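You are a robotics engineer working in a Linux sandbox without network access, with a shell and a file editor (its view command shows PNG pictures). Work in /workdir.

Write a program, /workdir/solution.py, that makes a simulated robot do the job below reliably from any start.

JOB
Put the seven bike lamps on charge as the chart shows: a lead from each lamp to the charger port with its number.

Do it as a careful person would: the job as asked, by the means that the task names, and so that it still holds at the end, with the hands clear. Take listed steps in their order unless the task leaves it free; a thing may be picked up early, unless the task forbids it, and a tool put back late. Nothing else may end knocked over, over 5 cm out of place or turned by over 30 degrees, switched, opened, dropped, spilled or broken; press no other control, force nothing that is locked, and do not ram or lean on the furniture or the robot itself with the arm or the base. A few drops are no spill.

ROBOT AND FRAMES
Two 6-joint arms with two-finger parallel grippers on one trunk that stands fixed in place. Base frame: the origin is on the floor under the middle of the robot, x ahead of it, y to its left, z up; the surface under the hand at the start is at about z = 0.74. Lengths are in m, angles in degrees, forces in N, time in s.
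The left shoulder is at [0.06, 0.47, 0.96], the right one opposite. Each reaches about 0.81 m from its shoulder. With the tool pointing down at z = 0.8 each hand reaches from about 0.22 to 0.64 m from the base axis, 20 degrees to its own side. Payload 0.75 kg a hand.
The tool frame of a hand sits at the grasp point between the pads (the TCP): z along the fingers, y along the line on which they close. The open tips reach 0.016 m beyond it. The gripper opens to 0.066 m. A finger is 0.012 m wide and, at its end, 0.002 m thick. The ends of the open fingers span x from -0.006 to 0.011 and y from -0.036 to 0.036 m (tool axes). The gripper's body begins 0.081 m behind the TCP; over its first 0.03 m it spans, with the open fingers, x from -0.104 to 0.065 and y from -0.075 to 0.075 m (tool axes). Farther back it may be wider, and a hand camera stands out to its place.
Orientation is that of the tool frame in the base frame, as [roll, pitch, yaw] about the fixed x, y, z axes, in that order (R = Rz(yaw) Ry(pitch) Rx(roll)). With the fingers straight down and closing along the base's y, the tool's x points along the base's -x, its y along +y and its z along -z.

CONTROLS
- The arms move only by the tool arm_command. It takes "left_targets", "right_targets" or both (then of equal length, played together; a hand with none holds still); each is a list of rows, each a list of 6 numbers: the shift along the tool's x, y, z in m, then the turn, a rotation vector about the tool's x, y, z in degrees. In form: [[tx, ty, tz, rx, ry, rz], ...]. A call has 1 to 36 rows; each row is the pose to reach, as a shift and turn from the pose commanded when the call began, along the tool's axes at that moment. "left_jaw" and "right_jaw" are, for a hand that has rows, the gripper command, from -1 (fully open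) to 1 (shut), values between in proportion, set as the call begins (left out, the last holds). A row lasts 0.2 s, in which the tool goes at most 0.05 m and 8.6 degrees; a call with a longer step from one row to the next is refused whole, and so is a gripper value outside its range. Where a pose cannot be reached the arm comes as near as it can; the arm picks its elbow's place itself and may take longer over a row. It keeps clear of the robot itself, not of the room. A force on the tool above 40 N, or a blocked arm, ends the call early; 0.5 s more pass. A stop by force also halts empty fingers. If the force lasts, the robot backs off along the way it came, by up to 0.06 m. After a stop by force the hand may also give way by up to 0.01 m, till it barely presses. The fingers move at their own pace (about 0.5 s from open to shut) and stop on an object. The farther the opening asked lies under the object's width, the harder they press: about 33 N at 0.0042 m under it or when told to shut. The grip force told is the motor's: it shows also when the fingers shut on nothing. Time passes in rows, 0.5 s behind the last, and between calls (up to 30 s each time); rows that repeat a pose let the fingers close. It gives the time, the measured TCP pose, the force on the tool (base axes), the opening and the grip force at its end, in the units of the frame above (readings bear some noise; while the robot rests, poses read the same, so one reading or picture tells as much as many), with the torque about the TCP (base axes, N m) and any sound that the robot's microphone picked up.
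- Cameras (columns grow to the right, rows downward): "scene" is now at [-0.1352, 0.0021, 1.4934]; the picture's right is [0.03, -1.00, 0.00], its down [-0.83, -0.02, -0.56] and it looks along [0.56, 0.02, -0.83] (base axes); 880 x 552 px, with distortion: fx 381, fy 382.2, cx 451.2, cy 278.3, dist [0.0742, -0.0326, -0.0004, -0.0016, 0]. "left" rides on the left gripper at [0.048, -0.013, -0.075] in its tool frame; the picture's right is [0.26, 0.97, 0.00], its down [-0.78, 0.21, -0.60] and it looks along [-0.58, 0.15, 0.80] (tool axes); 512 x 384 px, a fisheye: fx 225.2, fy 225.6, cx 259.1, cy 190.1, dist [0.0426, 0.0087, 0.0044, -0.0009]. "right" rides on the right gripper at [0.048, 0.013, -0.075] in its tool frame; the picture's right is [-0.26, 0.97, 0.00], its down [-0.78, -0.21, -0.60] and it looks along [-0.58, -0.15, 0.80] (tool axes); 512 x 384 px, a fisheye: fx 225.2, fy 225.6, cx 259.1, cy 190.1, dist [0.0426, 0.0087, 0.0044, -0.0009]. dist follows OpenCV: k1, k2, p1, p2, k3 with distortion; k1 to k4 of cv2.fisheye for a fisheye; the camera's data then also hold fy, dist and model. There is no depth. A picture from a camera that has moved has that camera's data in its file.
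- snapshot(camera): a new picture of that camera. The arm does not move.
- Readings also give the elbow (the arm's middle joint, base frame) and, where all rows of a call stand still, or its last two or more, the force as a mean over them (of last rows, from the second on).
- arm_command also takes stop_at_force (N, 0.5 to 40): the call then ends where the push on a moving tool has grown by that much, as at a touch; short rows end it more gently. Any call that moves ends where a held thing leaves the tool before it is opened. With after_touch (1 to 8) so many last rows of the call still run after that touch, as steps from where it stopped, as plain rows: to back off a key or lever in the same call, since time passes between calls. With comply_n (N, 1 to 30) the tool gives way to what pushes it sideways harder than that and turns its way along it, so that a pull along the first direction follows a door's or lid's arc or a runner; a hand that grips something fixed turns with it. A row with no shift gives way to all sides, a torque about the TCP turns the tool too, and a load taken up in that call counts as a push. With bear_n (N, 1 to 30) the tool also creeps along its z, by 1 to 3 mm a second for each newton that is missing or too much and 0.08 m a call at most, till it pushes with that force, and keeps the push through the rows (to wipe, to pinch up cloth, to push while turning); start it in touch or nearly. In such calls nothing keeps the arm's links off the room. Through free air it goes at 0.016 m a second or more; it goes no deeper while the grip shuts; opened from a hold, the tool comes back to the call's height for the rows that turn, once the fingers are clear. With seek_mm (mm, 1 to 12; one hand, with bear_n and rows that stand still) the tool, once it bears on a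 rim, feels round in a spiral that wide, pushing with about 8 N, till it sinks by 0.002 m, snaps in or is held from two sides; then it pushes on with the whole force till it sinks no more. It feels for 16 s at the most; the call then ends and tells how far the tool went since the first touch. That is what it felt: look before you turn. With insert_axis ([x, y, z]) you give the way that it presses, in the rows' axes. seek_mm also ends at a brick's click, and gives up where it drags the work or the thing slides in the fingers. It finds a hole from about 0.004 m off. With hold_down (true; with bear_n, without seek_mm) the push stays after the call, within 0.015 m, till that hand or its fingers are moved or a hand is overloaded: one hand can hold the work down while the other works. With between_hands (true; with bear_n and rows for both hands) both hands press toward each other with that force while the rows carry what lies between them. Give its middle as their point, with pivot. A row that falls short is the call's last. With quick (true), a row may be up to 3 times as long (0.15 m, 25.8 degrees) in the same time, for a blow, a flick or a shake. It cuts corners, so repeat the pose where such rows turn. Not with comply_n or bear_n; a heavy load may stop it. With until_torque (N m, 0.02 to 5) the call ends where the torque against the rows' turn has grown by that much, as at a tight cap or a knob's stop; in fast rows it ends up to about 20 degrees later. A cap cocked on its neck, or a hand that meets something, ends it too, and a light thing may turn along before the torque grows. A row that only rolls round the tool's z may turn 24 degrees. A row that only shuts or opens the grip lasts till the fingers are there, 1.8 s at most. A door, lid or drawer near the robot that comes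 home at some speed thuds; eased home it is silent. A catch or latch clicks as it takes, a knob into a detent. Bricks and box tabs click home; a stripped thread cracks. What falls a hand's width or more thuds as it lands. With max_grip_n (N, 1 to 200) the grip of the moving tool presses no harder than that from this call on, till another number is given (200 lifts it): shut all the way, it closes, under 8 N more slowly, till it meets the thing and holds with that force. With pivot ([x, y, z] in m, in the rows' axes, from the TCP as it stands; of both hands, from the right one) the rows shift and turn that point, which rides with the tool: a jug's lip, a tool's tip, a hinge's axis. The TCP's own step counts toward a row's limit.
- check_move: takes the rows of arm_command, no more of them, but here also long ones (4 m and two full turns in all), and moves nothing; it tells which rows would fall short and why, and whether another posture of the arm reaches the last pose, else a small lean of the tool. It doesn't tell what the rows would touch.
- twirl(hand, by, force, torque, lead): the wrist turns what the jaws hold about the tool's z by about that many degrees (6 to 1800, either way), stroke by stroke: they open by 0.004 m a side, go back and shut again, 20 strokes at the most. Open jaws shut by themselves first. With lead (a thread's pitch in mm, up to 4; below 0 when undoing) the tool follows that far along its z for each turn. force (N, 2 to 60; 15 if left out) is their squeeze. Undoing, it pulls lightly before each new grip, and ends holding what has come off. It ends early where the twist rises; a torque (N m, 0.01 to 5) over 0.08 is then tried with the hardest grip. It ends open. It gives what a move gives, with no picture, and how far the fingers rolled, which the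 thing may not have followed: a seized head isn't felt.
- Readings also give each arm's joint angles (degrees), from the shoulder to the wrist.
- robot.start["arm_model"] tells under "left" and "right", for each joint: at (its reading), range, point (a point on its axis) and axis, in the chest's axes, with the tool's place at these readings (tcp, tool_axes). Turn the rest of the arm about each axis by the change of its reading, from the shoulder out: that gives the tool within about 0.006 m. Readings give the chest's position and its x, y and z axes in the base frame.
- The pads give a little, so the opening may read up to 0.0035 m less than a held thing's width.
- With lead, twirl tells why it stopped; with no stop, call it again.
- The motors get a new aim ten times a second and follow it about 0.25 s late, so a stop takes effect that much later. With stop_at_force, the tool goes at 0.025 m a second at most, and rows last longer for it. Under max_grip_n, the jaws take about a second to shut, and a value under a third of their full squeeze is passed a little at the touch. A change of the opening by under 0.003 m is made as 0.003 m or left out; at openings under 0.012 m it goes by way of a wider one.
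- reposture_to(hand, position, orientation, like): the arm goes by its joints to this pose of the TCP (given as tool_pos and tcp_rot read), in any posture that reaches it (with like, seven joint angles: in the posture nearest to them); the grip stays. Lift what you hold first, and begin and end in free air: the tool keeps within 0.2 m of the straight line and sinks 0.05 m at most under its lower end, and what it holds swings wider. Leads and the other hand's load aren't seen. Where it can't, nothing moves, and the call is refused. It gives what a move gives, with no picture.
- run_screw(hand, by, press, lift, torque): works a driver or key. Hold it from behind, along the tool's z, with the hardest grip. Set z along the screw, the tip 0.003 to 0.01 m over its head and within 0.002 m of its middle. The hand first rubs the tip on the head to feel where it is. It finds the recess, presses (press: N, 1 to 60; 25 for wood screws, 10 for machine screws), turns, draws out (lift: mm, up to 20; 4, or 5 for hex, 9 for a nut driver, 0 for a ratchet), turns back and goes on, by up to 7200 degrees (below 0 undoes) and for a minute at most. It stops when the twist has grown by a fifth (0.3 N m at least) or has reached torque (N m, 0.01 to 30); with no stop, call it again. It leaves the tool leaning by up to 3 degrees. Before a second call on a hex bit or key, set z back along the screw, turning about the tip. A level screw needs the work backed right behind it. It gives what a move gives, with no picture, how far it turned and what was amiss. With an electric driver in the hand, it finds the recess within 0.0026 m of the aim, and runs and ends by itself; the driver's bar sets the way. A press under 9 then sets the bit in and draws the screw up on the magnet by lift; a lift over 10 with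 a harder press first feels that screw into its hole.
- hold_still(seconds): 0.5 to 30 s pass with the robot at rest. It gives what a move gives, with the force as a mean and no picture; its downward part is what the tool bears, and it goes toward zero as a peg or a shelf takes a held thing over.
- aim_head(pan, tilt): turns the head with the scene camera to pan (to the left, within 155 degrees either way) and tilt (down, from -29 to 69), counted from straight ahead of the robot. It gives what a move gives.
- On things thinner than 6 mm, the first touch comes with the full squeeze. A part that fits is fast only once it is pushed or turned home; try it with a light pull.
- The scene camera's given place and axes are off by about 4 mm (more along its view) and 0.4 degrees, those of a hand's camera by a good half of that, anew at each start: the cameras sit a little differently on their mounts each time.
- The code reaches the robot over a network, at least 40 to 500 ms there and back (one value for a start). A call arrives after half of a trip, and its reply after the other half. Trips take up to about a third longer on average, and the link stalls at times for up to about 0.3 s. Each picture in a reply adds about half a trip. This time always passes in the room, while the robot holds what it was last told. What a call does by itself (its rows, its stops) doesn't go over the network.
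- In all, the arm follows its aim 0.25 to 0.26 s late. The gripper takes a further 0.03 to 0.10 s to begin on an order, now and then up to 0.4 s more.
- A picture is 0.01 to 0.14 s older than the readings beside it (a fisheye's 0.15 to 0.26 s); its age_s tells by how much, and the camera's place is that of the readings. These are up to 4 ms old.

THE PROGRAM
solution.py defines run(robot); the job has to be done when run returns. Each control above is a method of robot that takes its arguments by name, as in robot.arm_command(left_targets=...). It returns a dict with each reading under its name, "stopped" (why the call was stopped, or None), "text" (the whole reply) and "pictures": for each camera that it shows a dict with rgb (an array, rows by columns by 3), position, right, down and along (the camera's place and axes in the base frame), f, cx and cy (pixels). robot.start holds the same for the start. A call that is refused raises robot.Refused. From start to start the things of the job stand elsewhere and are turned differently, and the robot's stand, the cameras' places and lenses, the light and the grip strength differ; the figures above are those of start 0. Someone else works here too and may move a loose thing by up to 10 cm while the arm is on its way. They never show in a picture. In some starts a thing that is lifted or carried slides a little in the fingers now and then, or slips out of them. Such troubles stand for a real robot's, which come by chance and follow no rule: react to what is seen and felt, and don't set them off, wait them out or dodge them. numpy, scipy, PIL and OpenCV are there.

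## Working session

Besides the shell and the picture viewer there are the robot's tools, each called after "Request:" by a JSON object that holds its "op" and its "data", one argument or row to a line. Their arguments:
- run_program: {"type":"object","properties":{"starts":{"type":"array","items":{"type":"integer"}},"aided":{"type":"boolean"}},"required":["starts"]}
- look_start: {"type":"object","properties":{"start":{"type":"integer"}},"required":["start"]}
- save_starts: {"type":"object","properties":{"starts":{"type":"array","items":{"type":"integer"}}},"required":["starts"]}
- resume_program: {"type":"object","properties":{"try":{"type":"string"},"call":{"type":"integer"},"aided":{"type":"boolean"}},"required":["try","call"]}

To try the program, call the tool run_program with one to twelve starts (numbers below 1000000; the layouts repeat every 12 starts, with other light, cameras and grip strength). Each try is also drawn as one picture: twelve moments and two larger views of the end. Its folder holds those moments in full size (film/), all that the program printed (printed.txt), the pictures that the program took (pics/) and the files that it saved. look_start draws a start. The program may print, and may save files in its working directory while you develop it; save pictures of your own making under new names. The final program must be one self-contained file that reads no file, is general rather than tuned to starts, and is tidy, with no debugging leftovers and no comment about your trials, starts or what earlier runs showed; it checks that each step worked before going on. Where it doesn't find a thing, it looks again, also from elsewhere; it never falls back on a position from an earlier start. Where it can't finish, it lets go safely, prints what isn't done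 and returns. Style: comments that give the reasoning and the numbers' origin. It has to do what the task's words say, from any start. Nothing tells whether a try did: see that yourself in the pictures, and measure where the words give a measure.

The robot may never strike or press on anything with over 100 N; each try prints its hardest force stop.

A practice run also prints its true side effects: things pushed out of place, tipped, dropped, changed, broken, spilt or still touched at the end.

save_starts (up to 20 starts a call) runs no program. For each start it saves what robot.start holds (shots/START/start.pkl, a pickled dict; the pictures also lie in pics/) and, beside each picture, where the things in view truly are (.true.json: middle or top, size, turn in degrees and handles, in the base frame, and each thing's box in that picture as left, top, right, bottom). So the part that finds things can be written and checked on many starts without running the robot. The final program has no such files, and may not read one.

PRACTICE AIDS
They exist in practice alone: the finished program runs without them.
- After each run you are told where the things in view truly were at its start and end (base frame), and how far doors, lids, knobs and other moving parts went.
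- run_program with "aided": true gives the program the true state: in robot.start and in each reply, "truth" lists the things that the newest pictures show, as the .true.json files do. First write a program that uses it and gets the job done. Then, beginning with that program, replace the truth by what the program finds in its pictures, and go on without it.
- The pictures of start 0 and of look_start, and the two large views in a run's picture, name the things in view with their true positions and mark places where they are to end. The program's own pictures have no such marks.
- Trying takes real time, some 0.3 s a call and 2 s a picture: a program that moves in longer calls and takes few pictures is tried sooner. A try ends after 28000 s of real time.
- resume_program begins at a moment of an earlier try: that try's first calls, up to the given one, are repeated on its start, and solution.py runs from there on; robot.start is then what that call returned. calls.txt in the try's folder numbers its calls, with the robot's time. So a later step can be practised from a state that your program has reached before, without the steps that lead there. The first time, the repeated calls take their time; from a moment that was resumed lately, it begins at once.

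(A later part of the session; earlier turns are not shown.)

```bash
cd /workdir && ls && wc -l src/*.py && cat build.sh && cat ed.py
```

```text
__pycache__
ba.py
blob.py
build.sh
core.py
core018.py
data
det.py
dev.py
devlib.py
ds.py
dump.py
ed.py
exp.py
exp2.py
exp3.py
exp4.py
exp5.py
f2.py
f3.py
f4.py
f5.py
feat.py
films.py
fitarm.py
fuzz.py
lay.py
lib.py
mont.py
noh.py
pics
plan.py
runs
seq.py
shots
show.py
sm.py
solution.py
src
src_012
src_014
src_015
src_018
start0
summ.py
t1.py
t10.py
t2.py
t3.py
t4.py
t5.py
t6.py
t7.py
t8.py
t9.py
w1.py
  129 src/1_geometry.py
   90 src/2_outlines.py
   90 src/3_station.py
  153 src/4_plugs.py
  112 src/5_model.py
  131 src/6_hand.py
   70 src/7_track.py
  682 src/8_job.py
 1457 total
cd /workdir; cat src/[0-9]*.py | sed -e '/^#DEVLIB/{r devlib.py' -e 'd}' > core.py; cp core.py solution.py
def sub(path, a, b, n=1):
    path='/workdir/src/'+path; s=open(path).read(); assert s.count(a)>=1,(path,a); open(path,'w').write(s.replace(a,b) if n==0 else s.replace(a,b,n))
def between(path, a, b, new):
    path='/workdir/src/'+path; s=open(path).read(); i=s.index(a); j=s.index(b,i) if b else len(s); open(path,'w').write(s[:i]+new+s[j:])
G,O,S,P,M,H,T,J='1_geometry.py','2_outlines.py','3_station.py','4_plugs.py','5_model.py','6_hand.py','7_track.py','8_job.py'
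```

```bash
cd /workdir && cat src/1_geometry.py src/4_plugs.py
```

```text
import collections
import copy
import functools
import itertools
import re
import types
import numpy as np
import cv2
from scipy.optimize import least_squares, linear_sum_assignment
from scipy.spatial.transform import Rotation

#DEVLIB
N = dev.start_number(); LIMIT = 7200  #DEV
VAR = dict(seek=N % 2 == 1)  #DEV
MM = 1e-3
TABLE = 0.74

# ---------------------------------------------------------------- geometry
def turn(axis, degrees):
    c, s = np.cos(np.radians(degrees)), np.sin(np.radians(degrees))
    return np.array({'x': [[1, 0, 0], [0, c, -s], [0, s, c]],
                     'y': [[c, 0, s], [0, 1, 0], [-s, 0, c]],
                     'z': [[c, -s, 0], [s, c, 0], [0, 0, 1]]}[axis])

def from_rotvec(degrees):
    return cv2.Rodrigues(np.radians(np.asarray(degrees, float)))[0]

def to_rotvec(R):
    return Rotation.from_matrix(R).as_rotvec(degrees=True)

def attitude(heading, lean):
    return turn('z', heading) @ turn('y', -lean) @ np.diag([-1.0, 1.0, -1.0])

def between(poses, step, degrees):
    """Poses along the straight legs through `poses` (the first left out), no farther apart than given."""
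    for (pa, Ra), (pb, Rb) in zip(poses, poses[1:]):
        swing = to_rotvec(Ra.T @ Rb)
        n = int(max(1, np.ceil(np.linalg.norm(pb - pa) / step), np.ceil(np.linalg.norm(swing) / degrees)))
        for i in range(1, n + 1):
            yield pa + (pb - pa) * i / n, Ra @ from_rotvec(swing * i / n)

def heading_vector(heading):
    return turn('z', heading)[:, 0]

def wrap(degrees):
    return (degrees + 180.0) % 360.0 - 180.0

UP = np.array([0.0, 0.0, 1.0])
SHOULDER = {'left': np.array([0.06, 0.47, 0.96]), 'right': np.array([0.06, -0.47, 0.96])}
UPPER_ARM, CRANK, FOREARM, WRIST = 0.306, 11.31, 0.300, 0.200

def forward(side, q):
    base = turn('z', q[0])
    elbow = SHOULDER[side] + base @ turn('y', q[1] + CRANK)[:, 2] * UPPER_ARM
    fore = base @ turn('y', q[1] + q[2])
    R = fore @ turn('z', q[3]) @ turn('y', q[4]) @ turn('z', q[5])
    return elbow + fore[:, 2] * FOREARM + R[:, 2] * WRIST, R

def inverse(side, p, R):
    w = p - R[:, 2] * WRIST - SHOULDER[side]
    azimuth = np.degrees(np.arctan2(w[1], w[0]))
    e = np.arccos(np.clip((w @ w - UPPER_ARM ** 2 - FOREARM ** 2) / (2 * UPPER_ARM * FOREARM), -1, 1))
    s = np.arctan2(np.hypot(w[0], w[1]), w[2]) - np.arctan2(FOREARM * np.sin(e), UPPER_ARM + FOREARM * np.cos(e))
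    e, s = np.degrees(e), np.degrees(s)
    M = (turn('z', azimuth) @ turn('y', s + e)).T @ R
    wrist = np.degrees([np.arctan2(M[1, 2], M[0, 2]), np.arccos(np.clip(M[2, 2], -1, 1)), np.arctan2(M[2, 1], -M[2, 0])])
    return np.r_[azimuth, s - CRANK, e + CRANK, wrist]

class Camera:
    def __init__(self, picture):
        self.rgb = picture['rgb']
        self.grey = self.rgb.astype(np.float32).mean(2)
        self.shade = {False: cv2.GaussianBlur(self.grey, (0, 0), 0.6), True: -cv2.GaussianBlur(self.rgb.min(2).astype(np.float32), (0, 0), 0.6)}
        self.brightest = np.percentile(-self.shade[True], 99.9)
        self.clear = np.ones_like(self.grey)
        self.p = np.array(picture['position'], float)
        u, _, vt = np.linalg.svd(np.array([picture['right'], picture['down'], picture['along']], float).T)
        self.R = u @ vt
        self.f = np.array([picture['f'], picture['fy']])
        self.c = np.array([picture['cx'], picture['cy']])
        self.k = np.array(picture['dist'], float)
        self.fisheye = picture['model'] == 'fisheye'

    def placed(self, p, R):
        other = copy.copy(self)
        other.p, other.R = p, R
        return other

    def _lens(self, X):
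        k = self.k
        if self.fisheye:
            r = np.hypot(X[..., 0], X[..., 1]) + 1e-12
            t = np.arctan2(r, X[..., 2])
            t2 = t * t
            gain = t * (1 + t2 * (k[0] + t2 * (k[1] + t2 * (k[2] + t2 * k[3])))) / r
            return X[..., :2] * gain[..., None] * self.f + self.c
        x, y = X[..., 0] / X[..., 2], X[..., 1] / X[..., 2]
        r2 = np.minimum(x * x + y * y, 2.2)
        gain = 1 + r2 * (k[0] + r2 * (k[1] + r2 * k[4]))
        return np.stack([x * gain + 2 * k[2] * x * y + k[3] * (r2 + 2 * x * x),
                         y * gain + k[2] * (r2 + 2 * y * y) + 2 * k[3] * x * y], -1) * self.f + self.c

    def project(self, P):
        return self._lens((np.asarray(P, float) - self.p) @ self.R)

    def rays(self, uv):
        uv = np.asarray(uv, float)
        m, k = (uv - self.c) / self.f, self.k
        if self.fisheye:
            d = np.linalg.norm(m, axis=-1) + 1e-12
            t = d
            for _ in range(10):
                t2 = t * t
                t = d / (1 + t2 * (k[0] + t2 * (k[1] + t2 * (k[2] + t2 * k[3]))))
            v = np.concatenate([m * (np.sin(t) / d)[..., None], np.cos(t)[..., None]], -1)
        else:
            v = np.concatenate([m, np.ones_like(m[..., :1])], -1)
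            for _ in range(10):
                v[..., :2] += (uv - self._lens(v)) / self.f
        return v @ self.R.T

    def on_plane(self, uv, point, normal):
        v = self.rays(uv)
        return self.p + v * (((point - self.p) @ normal) / (v @ normal))[..., None]

    def sample(self, P, image=None, outside=0):
        uv = self.project(P).astype(np.float32)
        return cv2.remap(self.grey if image is None else image, uv[..., 0], uv[..., 1], cv2.INTER_LINEAR, borderValue=outside)

# ---------------------------------------------------------------- plugs
def block(length, width, height, radius):
    a = np.radians([0, 30, 60, 90])
    octant = np.array([[np.cos(u) * np.cos(v), np.sin(u) * np.cos(v), np.sin(v)] for v in a[:3] for u in a] + [[0, 0, 1]])
    signs = np.array(list(itertools.product((1, -1), repeat=3)))
    return (signs[:, None] * (np.array([length, width, height]) / 2 - radius + radius * octant)).reshape(-1, 3) * MM

def drum(*rings):
    a = np.radians(np.arange(0, 360, 15))
    return np.vstack([np.c_[np.full(len(a), x), d / 2 * np.cos(a), d / 2 * np.sin(a)] for x, d in rings]) * MM

BODY = 26 * MM

class Kind:
    def __init__(self, name, white, width, height, tongue):
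        self.name, self.white = name, white
        self.width, self.height, self.tongue = width * MM, height * MM, tongue * MM
        self.wall = (2 if width == height else height / 2 - 1) * MM
        self.tip = np.array([BODY / 2 + self.tongue, 0, 0])
        body = drum((-13, width - 1), (-12.5, width), (12.5, width), (13, width - 1)) if width == height else block(26.4, width, height, 1.7)
        self.nose = block(2 * tongue, width * 0.67, 4.5, 0.5) + [BODY / 2, 0, 0]
        self.solids = [body, drum((-13, 7.6), (-23, 5.6)), drum((-23, 3.6), (-29, 3.6))]

    def fits(self, gap):
        """Whether the fingers' opening is that of this plug held flat by its sides; the pads give by 1.3 mm."""
        return abs(gap + 1.3 * MM - self.width) < 0.9 * MM

BLACK_WIDE, ROUND = Kind('black wide', False, 18, 10, 9), Kind('round', False, 11.8, 11.8, 9.5)
WHITE_WIDE, SMALL = Kind('white wide', True, 18, 10, 9), Kind('small flat', True, 13, 9, 7)
KINDS = (BLACK_WIDE, ROUND, WHITE_WIDE, SMALL)

def lying(kind, place):
    return np.array([place[0], place[1], TABLE + kind.height / 2]), turn('z', place[2])

def faintness(camera, white, ground):
    """The step in brightness under which an edge counts for little: a shadow's slope, or noise."""
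    return np.clip(0.4 * (camera.brightest - ground), 3, 0.09 * ground + 3) if white else 0.18 * ground + 2

def fit_plug(camera, kind, pose, guess, spread, rounds=7):
    """Pose numbers of a plug, and how well the picture bears its outline out (0 to 1)."""
    def outline(p, R):
        points, normals, _ = silhouette(camera, kind.solids, p, R)
        return points, normals, camera.sample((p + points @ R.T)[None], camera.clear)[0] + 1e-4
    return fit_outline(camera, camera.shade[kind.white], outline, pose, guess, spread, rounds, faint=functools.partial(faintness, camera, kind.white))

def fit_lying(camera, kind, place, spread=(3 * MM, 3 * MM, 9), rounds=7):
    return fit_plug(camera, kind, functools.partial(lying, kind), place, spread, rounds)

def credit(camera, kind, place):
    """How sure it is that such a plug lies there (0 to 1)."""
    p, R = lying(kind, place)
    def look(local, image):
        return camera.sample((p + np.array(local, float) * MM @ R.T)[None], image)[0]
    rgb = np.median(look([(x, 0, 3) for x in range(-10, 11, 4)], camera.rgb), axis=0)
    around = [(30 * np.cos(a), 24 * np.sin(a), -5) for a in np.arange(0, 6.2, 0.2)]
    table = np.percentile(look(around, camera.grey)[look(around, camera.clear) > 0.5].tolist() or [0], 70)
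    hidden = look([(x, y, 0) for x in (-29, 0, 22) for y in (-7, 7)], camera.clear).min() < 0.5
    if hidden or np.ptp(rgb) > 0.25 * rgb.max() + 12 or (rgb.mean() > table + 2) != kind.white:
        return 0.0
    points, normals, solid = silhouette(camera, kind.solids, p, R)
    uv, shade = camera.project(p + points @ R.T), camera.shade[kind.white]
    def level(at):
        return cv2.remap(shade, at[None].astype(np.float32), None, cv2.INTER_LINEAR)[0]
    nose = np.diff(camera.project(p + np.outer([0, kind.tongue + 2 * MM], R[:, 0])), axis=0)[0]
    facing, body, left = normals @ nose / np.linalg.norm(nose), solid == 0, points[:, 1] > 0
    inner, outer = np.minimum(level(uv - 0.4 * normals), level(uv - 1.2 * normals)), level(uv + 1.2 * normals)
    outer = np.where(facing > 0.7, np.maximum(outer, level(uv + nose)), outer)
    edge = (outer - inner) / np.hypot(outer - inner, faintness(camera, kind.white, table))
    sides = body & (np.abs(facing) < 0.7)
    means = np.array([edge[part].mean() for part in (body & (facing > 0.7), body & (facing < -0.7), sides & left, sides & ~left, ~body) if part.sum() > 1])
    slant = np.linalg.norm((p - camera.p)[:2]) / (camera.p[2] - p[2])
    return 0.65 * means.mean() + 0.35 * means.min() - 0.3 * max(slant - 0.75, 0)

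class TopView:
    """A hand's picture laid flat at the plugs' mid-height, on a grid in the base's x and y."""
    STEP, MARGIN, TILE = 1.4 * MM, 23, 50

    def __init__(self, camera, station):
        self.camera, span = camera, 1.1 * (camera.p[2] - TABLE)
        run = np.arange(-span - 0.11, span + 0.11, self.STEP)
        X, Y = np.meshgrid(camera.p[0] + run, camera.p[1] + run, indexing='ij')
        self.points = np.stack([X, Y, np.full_like(X, TABLE + 5 * MM)], -1)
        self.clear = camera.sample(self.points, camera.clear) > 0.99
        self.seen = (cv2.erode(self.clear.astype(np.uint8), np.ones((15, 15))) > 0) \
            & (np.hypot(X - camera.p[0], Y - camera.p[1]) < span) & (station.local(self.points)[..., 0] < 0)

    def slopes(self, white):
        level = cv2.GaussianBlur(self.camera.sample(self.points, self.camera.shade[white]), (0, 0), 0.6)
        slope = np.stack(np.gradient(level), -1) * 2.2 * self.clear[..., None]
        return slope / np.hypot(np.linalg.norm(slope, axis=2), faintness(self.camera, white, cv2.blur(np.abs(level), (41, 41))))[..., None]

    def search(self, kind):
        """For each cell the best agreement of the slopes with the plug's outline, and the heading that gives it."""
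        best, heading = np.zeros(self.seen.shape, np.float32), np.zeros(self.seen.shape)
        slopes, m, tile = self.slopes(kind.white), self.MARGIN, self.TILE
        from_above = types.SimpleNamespace(project=lambda P: P[:, :2] / MM)
        points, normals, solid = (column[::2] for column in silhouette(from_above, kind.solids, np.zeros(3), np.eye(3)))
        wall = np.where(solid == 0, kind.wall, 0)[:, None]
        compass = np.array([heading_vector(10 * k)[:2] for k in range(36)], np.float32)
        facing = (normals @ compass.T).argmax(1)
        rows, columns = np.nonzero(self.seen)
        for i, j in itertools.product(range(rows.min(), rows.max(), tile), range(columns.min(), columns.max(), tile)):
            box = np.s_[i:i + tile, j:j + tile]
            if not self.seen[box].any():
                continue
            ray = self.points[i + tile // 2, j + tile // 2] - self.camera.p
            slant = -ray[:2] / ray[2]
            along = np.tensordot(compass, slopes[i - m:i + tile + m, j - m:j + tile + m], (1, 2))
            windows = np.lib.stride_tricks.sliding_window_view(along, (tile, tile), (1, 2))
            scores = []
            for k in range(36):
                out = (facing + k) % 36
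                at = points[:, :2] @ turn('z', 10 * k)[:2, :2].T + np.sign(compass[out] @ slant)[:, None] * wall * slant
                scores.append(windows[(out, *np.round(at / self.STEP + m).astype(int).T)].mean(0))
            best[box], heading[box] = np.max(scores, 0), 10 * np.argmax(scores, 0)
        return best * self.seen, heading

def find_plugs(camera, station, kinds=KINDS):
    """The plugs that lie on the table in a hand's picture: (kind, [x, y, heading], credit)."""
    top, found = TopView(camera, station), []
    for kind in kinds if top.seen.any() else ():
        best, heading = top.search(kind)
        for i, j in np.argwhere((best > 0.4) & (best == cv2.dilate(best, np.ones((11, 11))))):
            place = [*top.points[i, j, :2], heading[i, j]]
            if credit(camera, kind, place) > 0.25:
                place, _ = fit_lying(camera, kind, place, (MM, MM, 4), 4)
                found.append((kind, np.r_[place[:2], wrap(place[2])], credit(camera, kind, place)))
    return distinct([one for one in found if one[2] > 0.5])

def distinct(found):
    kept = []
    for one in sorted(found, key=lambda one: -one[2] - 8 * one[0].width):
        if all(np.linalg.norm(one[1][:2] - other[1][:2]) > 11 * MM for other in kept):
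            kept.append(one)
    return kept

def fit_held(camera, kind, held, spread):
    """`camera` and the plug's pose `held` are in tool axes. Spread: along, across, up (mm), pitch, yaw."""
    def pose(x):
        return held[0] + held[1] @ x[:3] * MM, held[1] @ turn('y', x[3]) @ turn('z', x[4])
    x, match = fit_plug(camera, kind, pose, np.zeros(5), spread, 10)
    log('   held', kind.name, 'match %.2f' % match, x)  #DEV
    return pose(x), match

def clutter(camera):
    """1 on the pixels that are blacker or whiter than the table round them: cables and plugs."""
    level, weight = -camera.shade[True], camera.clear + 1e-6
    filled = np.where(camera.clear > 0.5, level, cv2.blur(level * weight, (61, 61)) / cv2.blur(weight, (61, 61)))
    ground = cv2.medianBlur(filled.clip(0, 255).astype(np.uint8), 61).astype(np.float32)
    ridge = cv2.morphologyEx(filled, cv2.MORPH_TOPHAT, np.ones((15, 15)))
    white = np.minimum(ridge, level - ground) > 1.2 * faintness(camera, True, ground) + 2
    return ((level < 0.55 * ground) | white).astype(np.float32) * camera.clear
```

```bash
cd /workdir && sed -n 1,345p src/8_job.py
```

```text
# ---------------------------------------------------------------- the job
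class GiveUp(Exception):
    pass

CABLE = 0.37
PATIENCE = 2800
Grip = collections.namedtuple('Grip', 'toe opening lean backward')

def grip_pose(p, heading, grip):
    """The tool's pose with the fingers' heels level with the underside of a plug whose middle is over `p`."""
    R = attitude(wrap(heading + 180 * grip.backward), grip.lean)
    toe = p + heading_vector(heading) * grip.toe
    return np.r_[(toe - R @ TOE)[:2], p[2] - (R @ HEEL)[2]], R

def tip_of(plug, held):
    return held[0] + held[1] @ plug.kind.tip

def on_table(place):
    return np.array([place[0], place[1], TABLE])

class Job:
    def __init__(self, robot):
        self.robot = robot
        self.hands = left, right = Hand(robot, 'left'), Hand(robot, 'right')
        self.leads, self.ports = [], None
        X, Y = np.meshgrid(np.arange(0.2, 0.6, 2 * MM), np.arange(-0.5, 0.62, 2 * MM), indexing='ij')
        self.floor, self.busy = np.stack([X, Y, np.full_like(X, TABLE + 2 * MM)], -1), np.full(X.shape, 0.08, np.float32)

    # ---- looking
    def plugs(self):
        return [plug for lead in self.leads for plug in lead]

    def seated(self):
        return [plug for plug in self.plugs() if plug.seated]

    def seat(self, socket):
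        """The pose of a plug's middle when it is home."""
        return self.station.world(MARKS[socket] - [BODY / 2 + 0.5 * MM, 0, 0]), self.station.R

    def use(self, hand):
        for other in self.hands:
            if other is not hand:
                other.park()
        return hand

    def look(self, hand, skip=(), least=1):
        return hand.look(self.station, [plug.socket for plug in self.seated()] + list(skip), least)

    def find_station(self):
        for hand in self.hands:
            hand.park()
        for tilt in (None, 48, 62):
            if tilt:
                self.robot.aim_head(pan=0, tilt=tilt)
            self.station, score = find_station(Camera(self.robot.snapshot(camera='scene')['pictures']['scene']))
            log('station', self.station.origin * 1000, self.station.heading, score)  #DEV
            if score > 2.5:
                self.numbers = Numbers(self.station)
                return
        raise GiveUp('the charger and the lamps were not found')

    def calibrate(self, hand):
        """Learn this arm's errors from close views of the charger's and the lamps' marks."""
        self.use(hand)
        hand.model.see_fingers(Camera(self.robot.start['pictures'][hand.side]), self.robot.start[hand.side + '_finger_gap'])
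        views = [(-0.05, 0.11, 0.115, -10, 40), (-0.055, 0.02, 0.085, -10, 42), (-0.03, 0.25, 0.13, 0, 12), (-0.07, 0.07, 0.12, -15, 38)]
        marks = 0
        for number, (x, y, z, heading, lean) in enumerate(views + views):
            hand.move((self.station.world([x, hand.sign * y, z]), attitude(self.station.heading + hand.sign * heading, lean)), gap=OPEN)
            self.numbers.see(self.look(hand, least=2 if marks else 9))
            marks += len(hand.marks)
            log('calibrate', hand.side, len(hand.marks))  #DEV
            if number >= 2 and marks >= 28:
                return
        raise GiveUp(f'the {hand.side} hand could not make out the charger')

    def from_above(self, x, y, height):
        """A picture with the table's point (x, y) in the band that the fingers leave open."""
        def views(hand):
            for lean, aside in itertools.product((0, 6, 12, 18), np.arange(0, 0.3, 0.03)):
                R = attitude(-15 * hand.sign, lean)
                eye = np.array([x - (height + 0.075) * np.tan(np.radians(6.5 + lean)), y + hand.sign * aside, TABLE + height + 0.075])
                pose = eye - R @ hand.model.mount_p, R
                yield hand.strain(*pose) + lean / 10 + aside / 0.04 + 2.5 * hand.parked, hand, pose
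        _, hand, pose = min((view for hand in self.hands for view in views(hand)), key=lambda view: view[0])
        self.use(hand).move(pose, gap=OPEN)
        return self.look(hand)

    def look_down(self, x, y, height=0.19):
        """A picture from above, and the loose plugs in it."""
        camera = self.from_above(x, y, height)
        self.numbers.see(camera)
        near = np.linalg.norm((self.floor - camera.p)[..., :2], axis=-1) < height + 0.075
        self.busy = np.where(near & (camera.sample(self.floor, camera.clear) > 0.99), camera.sample(self.floor, clutter(camera)), self.busy)
        free = copy.copy(camera)
        for plug in self.seated():
            free.clear = free.clear * (1 - cover(camera, plug.kind.solids[:1], *self.seat(plug.socket), 1))
        found = find_plugs(free, self.station)
        log('view', '%.3f %.3f' % (x, y), ' '.join('%s(%.0f,%.0f,%.0f)%.2f' % (k.name[0] + k.name[-1], p[0] * 1e3, p[1] * 1e3, p[2], c) for k, p, c in found if c > 0.6))  #DEV
        return free, found

    def sweep(self):
        """Viewpoints that between them show all of the table in front of the station."""
        x, y = self.station.origin[:2]
        return [(x - back, y + side * aside, height) for back, height, asides in ((0.15, 0.19, (0.07, 0.21, 0.35)), (0.07, 0.13, (0.05, 0.15, 0.25, 0.35)), (0.24, 0.19, (0.1, 0.3)))
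                for side in (1, -1) for aside in asides]

    def survey(self):
        found = []
        for hand, asides in zip(self.hands[::-1], ((-0.29, -0.19, -0.06), (0.33, 0.21, 0.07))):
            self.calibrate(hand)
            for aside in asides:
                found += self.look_down(*self.station.world([-0.085, aside, 0])[:2])[1]
        for view in self.sweep():
            if pair_up(distinct(found))[1]:
                break
            found += self.look_down(*view)[1]
        self.leads = pair_up(distinct(found))[0]
        for height in (0.15, 0.19):
            for lamp in self.numbers.read()[1]:
                self.look_down(*self.station.world(LAMPS[lamp] - [0.06, 0, 0])[:2], height)
        self.ports, doubtful = self.numbers.read()
        log('ports', self.ports + 1, 'leads', [(a.kind.name, a.place[:2] * 1000, b.place[:2] * 1000) for a, b in self.leads])  #DEV
        if doubtful:
            raise GiveUp("the lamps' numbers could not be read")

    def locate(self, plug):
        """Find a plug afresh, with all those of its kind that it could be taken for."""
        loose = [other for other in self.plugs() if not other.seated]
        wanted = [other for other in loose if other.kind is plug.kind and np.linalg.norm(other.place[:2] - plug.place[:2]) < 0.17]
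        x, y = plug.place[:2]
        x = min(x, self.station.origin[0] - 0.06)
        views = [(x, y, 0.19), (x - 0.07, y, 0.19), (x, y + 0.09, 0.14), (x, y - 0.09, 0.14)]
        views += sorted(self.sweep(), key=lambda view: np.hypot(view[0] - x, view[1] - y))
        found, cameras = [], []
        for number, view in enumerate(views):
            camera, more = self.look_down(*view)
            found, cameras = distinct(found + more), cameras + [camera]
            matched = identify(loose, found, cameras)
            credits = {other: matched[other][1] if other in matched else 0 for other in wanted}
            if min(credits.values()) > (0.68 if number < 1 else 0.6) or (number >= 3 and credits[plug] > 0.55):
                break
        for other, (place, credit) in matched.items():
            if credit > 0.68 or other in wanted:
                if apart(place, other.place) > 0.006: log('   moved', other.kind.name, other.place * [1e3, 1e3, 1], place * [1e3, 1e3, 1])  #DEV
                other.place, other.dragged = place, False
        return plug in matched

    # ---- taking hold
    def blocked(self, p, R, opening):
        """Whether the gripper, coming down to this pose, would meet the station or a plug that is in it."""
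        corners = [np.vstack([a, (a[:, None] + a[None]).reshape(-1, 3) / 2]) for a in finger_solids(opening)]
        body = np.array(list(itertools.product((-0.104, 0, 0.065), (-0.075, 0, 0.075), [-0.078])))
        x, y, z = self.station.local(p + np.vstack(corners + [body]) @ R.T).T
        hit = (x > -3 * MM) & (z < 0.072)
        for plug in self.seated():
            hit |= (x > -0.042) & (np.abs(y - MARKS[plug.socket, 1]) < 0.011) & (z < MARKS[plug.socket, 2] + 0.008)
        return hit.any()

    def holding(self, socket, lean):
        """About the tool's pose when it holds a plug home in this socket."""
        p, _ = self.seat(socket)
        return grip_pose(p - 5 * MM * UP, self.station.heading, Grip(7 * MM, 0, lean, False))

    def hand_for(self, socket):
        return min(self.hands, key=lambda hand: min(hand.strain(*self.holding(socket, lean)) for lean in (14, 20, 26)))

    def lean_for(self, hand, kind, place, socket):
        """The cost and the lean of the best grip that serves both to take a plug from `place` and to put it in."""
        def cost(lean):
            opening = kind.width + 9 * MM
            p, R = grip_pose(on_table(place), place[2], Grip(5 * MM, opening, lean, False))
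            total = ((lean - 16) / 9) ** 2 + 0.6 * hand.strain(p, R) + hand.strain(*self.holding(socket, lean))
            return total if np.isinf(total) or not self.blocked(p, R, opening) else np.inf
        return min((cost(lean), lean) for lean in range(12, 29, 2))

    def hover(self, hand, plug, grip):
        """Look at a plug from just over it. Gives the picture, or None if the plug is no longer there."""
        p, R = grip_pose(on_table(plug.place), plug.place[2], grip)
        back = R[:, 0] * [1, 1, 0]
        self.use(hand).move((p + 0.085 * UP + 0.025 * back, R), (p + 0.03 * UP + 0.004 * back, R), gap=plug.kind.width + 14 * MM)
        camera = self.look(hand)
        place, match = max((fit_lying(camera, plug.kind, plug.place, (s * MM, s * MM, 2 * s), 9) for s in (1.5, 3.5)), key=lambda fit: fit[1])
        log('hover', hand.side, plug.kind.name, grip, 'match %.2f' % match, (place - plug.place) * [1e3, 1e3, 1], 'at', place * [1e3, 1e3, 1], hand.marks)  #DEV
        if match > 0.5:
            plug.place = place
            return camera
        self.rise(hand)

    def clearest(self, camera, plug, grips):
        """Of `grips` (best first) the one whose fingers come down clear of cables, and how much is still in their way."""
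        p, R = lying(plug.kind, plug.place)
        others = clutter(camera) * (1 - cover(camera, plug.kind.solids + [plug.kind.nose, drum((-29, 5), (-42, 9))], p, R, 3))
        def in_the_way(grip):
            along = grip.toe + np.arange(-1, 15) * MM * (1 if grip.backward else -1)
            across = np.arange(2 * MM, grip.opening / 2 + 3.5 * MM, MM)
            spots = np.array(list(itertools.product(along, np.r_[across, -across], (2 * MM, 6 * MM)))) - [0, 0, plug.kind.height / 2]
            if self.blocked(*grip_pose(on_table(plug.place), plug.place[2], grip), grip.opening):
                return np.inf
            return camera.sample((p + spots @ R.T)[None], others).sum() / 2
        amounts = np.array([in_the_way(grip) for grip in grips])
        best = np.argmin(np.maximum(amounts, 3) + 0.4 * np.arange(len(grips)))
        log('   clear', amounts, grips[best])  #DEV
        return grips[best], amounts[best]

    def take(self, hand, plug, grip):
        """Grip a plug. Gives its pose in tool axes, or None, with the hand raised again, if the fingers missed it."""
        kind = plug.kind
        p, R = grip_pose(on_table(plug.place), plug.place[2], grip)
        hand.move((p + 0.014 * UP, R), gap=grip.opening, step=0.01)
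        hand.move((p - 3 * MM * UP, R), step=0.005, free=False)
        hand.grip(0.0)
        hand.snapped = plug.snapped = False
        at, axes = hand.pose()
        log('take', 'off', R.T @ (at - p) * 1000, 'dz %.1f' % ((at - p)[2] * 1000), 'gap %.1f' % (hand.gap() * 1000))  #DEV
        if not 1.5 * MM < hand.gap() < kind.width + 3.5 * MM:
            self.let_go(hand, grip.opening)
            return None
        height = (at + axes @ HEEL)[2] - TABLE
        middle = lying(kind, plug.place)[0]
        held = axes.T @ (middle - at + UP * (height if height < 2 * MM else 0)) * [1, 0, 1]
        lean = np.degrees(np.arctan2(axes[2, 0], axes[2, 2])) % 360 - 180
        plug.partner.dragged = plug.dragged = True
        return held, attitude(0, lean).T @ turn('z', 180 * grip.backward)

    def route(self, hand, plug, goal, tow_to=None):
        """The way for a plug just gripped: back from under any cable on its nose, up, and across to behind the pose `goal`."""
        (p, R), (to, R_to) = hand.pose(), goal
        back = -heading_vector(plug.place[2])
        poses = [(p + 0.012 * UP + 0.02 * back, R)]
        if tow_to is not None and not plug.partner.seated and abs(to[1] - plug.partner.place[1]) > CABLE:
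            lane = self.station.origin[0] - 0.225
            return poses + [(np.array([lane, p[1], TABLE + 0.07]), R), (np.array([lane, tow_to, TABLE + 0.07]), R_to), (np.array([to[0] - 0.02, to[1], TABLE + 0.08]), R_to)]
        high = TABLE + np.clip(0.06 + 0.4 * np.linalg.norm((to - p)[:2]), 0.09, 0.15)
        return poses + [(np.r_[(p + 0.025 * back)[:2], high], R), (np.array([to[0] - 0.025, to[1], high]), R_to)]

    def carry(self, hand, plug, poses):
        """Gives whether the plug came along all the way. A loose other end trails after it."""
        arrived = hand.move(*poses, step=0.03)
        plug.place = np.r_[hand.pose()[0][:2], plug.place[2]]
        for p, _ in poses if arrived and not plug.partner.seated else ():
            trail = plug.partner.place[:2] - (p[:2] - [0.04, 0])
            if np.linalg.norm(trail) > CABLE + 0.02:
                plug.partner.place = np.r_[plug.partner.place[:2] - trail * (1 - (CABLE + 0.02) / np.linalg.norm(trail)), np.degrees(np.arctan2(trail[1], trail[0]))]
        return arrived and hand.gap() > 1.5 * MM

    def rise(self, hand):
        p, R = hand.pose()
        hand.move((np.r_[p[:2], max(p[2], TABLE + 0.10)], R))

    def let_go(self, hand, opening):
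        hand.grip(opening)
        p, R = hand.pose()
        hand.move((p - 0.03 * R[:, 2], R), (np.r_[(p - 0.03 * R[:, 2])[:2], max(p[2] + 0.03, TABLE + 0.10)], R))

    def free_spot(self, hand, plug, grip, wish):
        """A clear place that `hand` can lay the plug at: near `wish`, or without one where it can best be taken for its socket."""
        busy = self.busy.copy()
        for other in self.plugs():
            if other is not plug and not other.seated:
                busy[np.linalg.norm(self.floor[..., :2] - other.place[:2], axis=-1) < 0.02] = 1
        busy[np.linalg.norm(self.floor[..., :2] - plug.place[:2], axis=-1) < 0.025] *= 0.4
        crowd = cv2.blur(busy, (17, 23)) + cv2.blur(busy, (31, 41))
        anchor, side = plug.partner.place, np.sign(MARKS[plug.socket, 1] - MARKS[plug.partner.socket, 1])
        keep_side = not plug.partner.seated and side * (plug.place[1] - anchor[1]) > 0
        twins = [other.place for other in self.plugs() if other is not plug and other.kind is plug.kind and not other.seated]
        spots = []
        for i, j in itertools.product(range(50, 131, 6), range(35, 530, 6)):
            x, y = self.floor[i, j, :2]
            step = np.hypot(x - plug.place[0], y - plug.place[1])
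            cost = 25 * crowd[i, j] + 100 * max(x - self.station.origin[0] + 0.08, 0) + 100 * keep_side * max(0.04 - side * (y - anchor[1]), 0) \
                + 60 * plug.partner.seated * max(np.hypot(x - anchor[0], y - anchor[1]) - 0.28, 0) \
                + sum(60 * max(0.07 - np.hypot(x - twin[0], y - twin[1]), 0) for twin in twins) \
                + (8 * step + 100 * max(0.03 - step, 0) if wish is None else np.hypot(25 * (x - wish[0]), 90 * (y - wish[1])))
            spots += [(cost + abs(swing) / 12, np.array([x, y, self.station.heading + swing])) for swing in (0, 35, -35, 70, -70)]
        best, taker = (np.inf, plug.place), self.hand_for(plug.socket)
        for cost, place in sorted(spots, key=lambda spot: spot[0]):
            if cost >= best[0]:
                break
            cost += 0.5 * hand.strain(*grip_pose(on_table(place), place[2], grip))
            for swing in (0, 30, -30) if wish is None else ():
                if cost < best[0]:
                    cost += 0.6 * min(self.lean_for(taker, plug.kind, place + [0.01, 0, swing], plug.socket)[0], 25)
            if cost < best[0]:
                best = cost, place
        log('spot', '%.1f' % best[0], best[1] * [1e3, 1e3, 1], wish)  #DEV
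        return best[1]

    def tipping(self, hand, plug, grip):
        """The roll with which to let go of a flat plug that was gripped on its edge or across its corners, so that it falls flat."""
        kind, gap = plug.kind, hand.gap()
        if kind is ROUND or grip.toe < -BODY / 2 or gap < kind.height - 2 * MM or kind.fits(gap):
            return 0
        if abs(gap - plug.odd_gap) < 1.2 * MM:
            plug.roll = -plug.roll
        plug.odd_gap = gap
        log('   tip', plug.roll)  #DEV
        return plug.roll

    def lay_down(self, hand, plug, grip, wish=None):
        """Set the held plug down at a free spot, or, if it snags on the way there, under the hand."""
        if hand.gap() > 1.5 * MM:
            roll, place = self.tipping(hand, plug, grip), self.free_spot(hand, plug, grip, wish)
            p, R = grip_pose(on_table(place), place[2], grip)
            if self.carry(hand, plug, self.route(hand, plug, (p, R), p[1] if wish is None else None) + [(p + 0.02 * UP, R)]):
                plug.place = place
            else:
                at, R = hand.pose()
                p, roll = np.array([min(at[0], self.station.origin[0] - 0.07), at[1], p[2]]), 0
            if hand.gap() > 1.5 * MM:
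                middle = np.r_[p[:2], TABLE + plug.kind.height / 2]
                for roll in (roll, -roll, 0):
                    tipped = from_rotvec(roll * heading_vector(place[2]))
                    pose = middle + tipped @ (p - middle) + (9 if roll else 1) * MM * UP, tipped @ R
                    if np.isfinite(hand.strain(*pose)):
                        break
                hand.move(pose, step=0.006, free=False)
        self.let_go(hand, min(max(hand.gap(), plug.kind.height) + 8 * MM, OPEN))
        plug.dragged = True
        self.robot.snapshot(camera='scene')  #DEV

    def shift(self, plug, wish=None):
        """Move a plug that is out of its hand's reach, hemmed in or under a cable to a better place. Gives whether it was gripped."""
        log('-- shift', plug.kind.name, wish)  #DEV
        kind, options = plug.kind, []
        for hand, lean, backward in itertools.product(self.hands, (10, 18, 26, 34), (False, True)):
            for toe in (5 * MM, -14 * MM, -35 * MM):
                grip = Grip(toe - 10 * MM * backward, kind.width + 9 * MM, lean, backward)
                p, R = grip_pose(on_table(plug.place), plug.place[2], grip)
                if not self.blocked(p, R, grip.opening):
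                    there = 0 if wish is None else min(hand.strain(*grip_pose(on_table(wish), self.station.heading, grip)), 10)
                    options.append((hand.strain(p, R) + there + ((lean - 22) / 12) ** 2 + 6 * backward + (5 * MM - toe) / (8 * MM), hand, grip))
        cost, hand, grip = min(options, key=lambda option: option[0], default=(np.inf, None, None))
        if np.isinf(cost):
            raise GiveUp(f'a {kind.name} plug lies out of reach')
        camera = self.hover(hand, plug, grip)
        if camera is None:
            return False
        toes = [5, 11, -1, 16, -14, -24, -35]
        toes = toes[plug.misses % 7:] + toes[:plug.misses % 7]
        grips = [grip._replace(toe=(toe - 10 * grip.backward) * MM, opening=kind.width + more * MM) for toe in toes for more in (14, 9, 5)]
        grip = self.clearest(camera, plug, grips)[0]
        if self.take(hand, plug, grip) is None:
            plug.misses += 1
            return False
```

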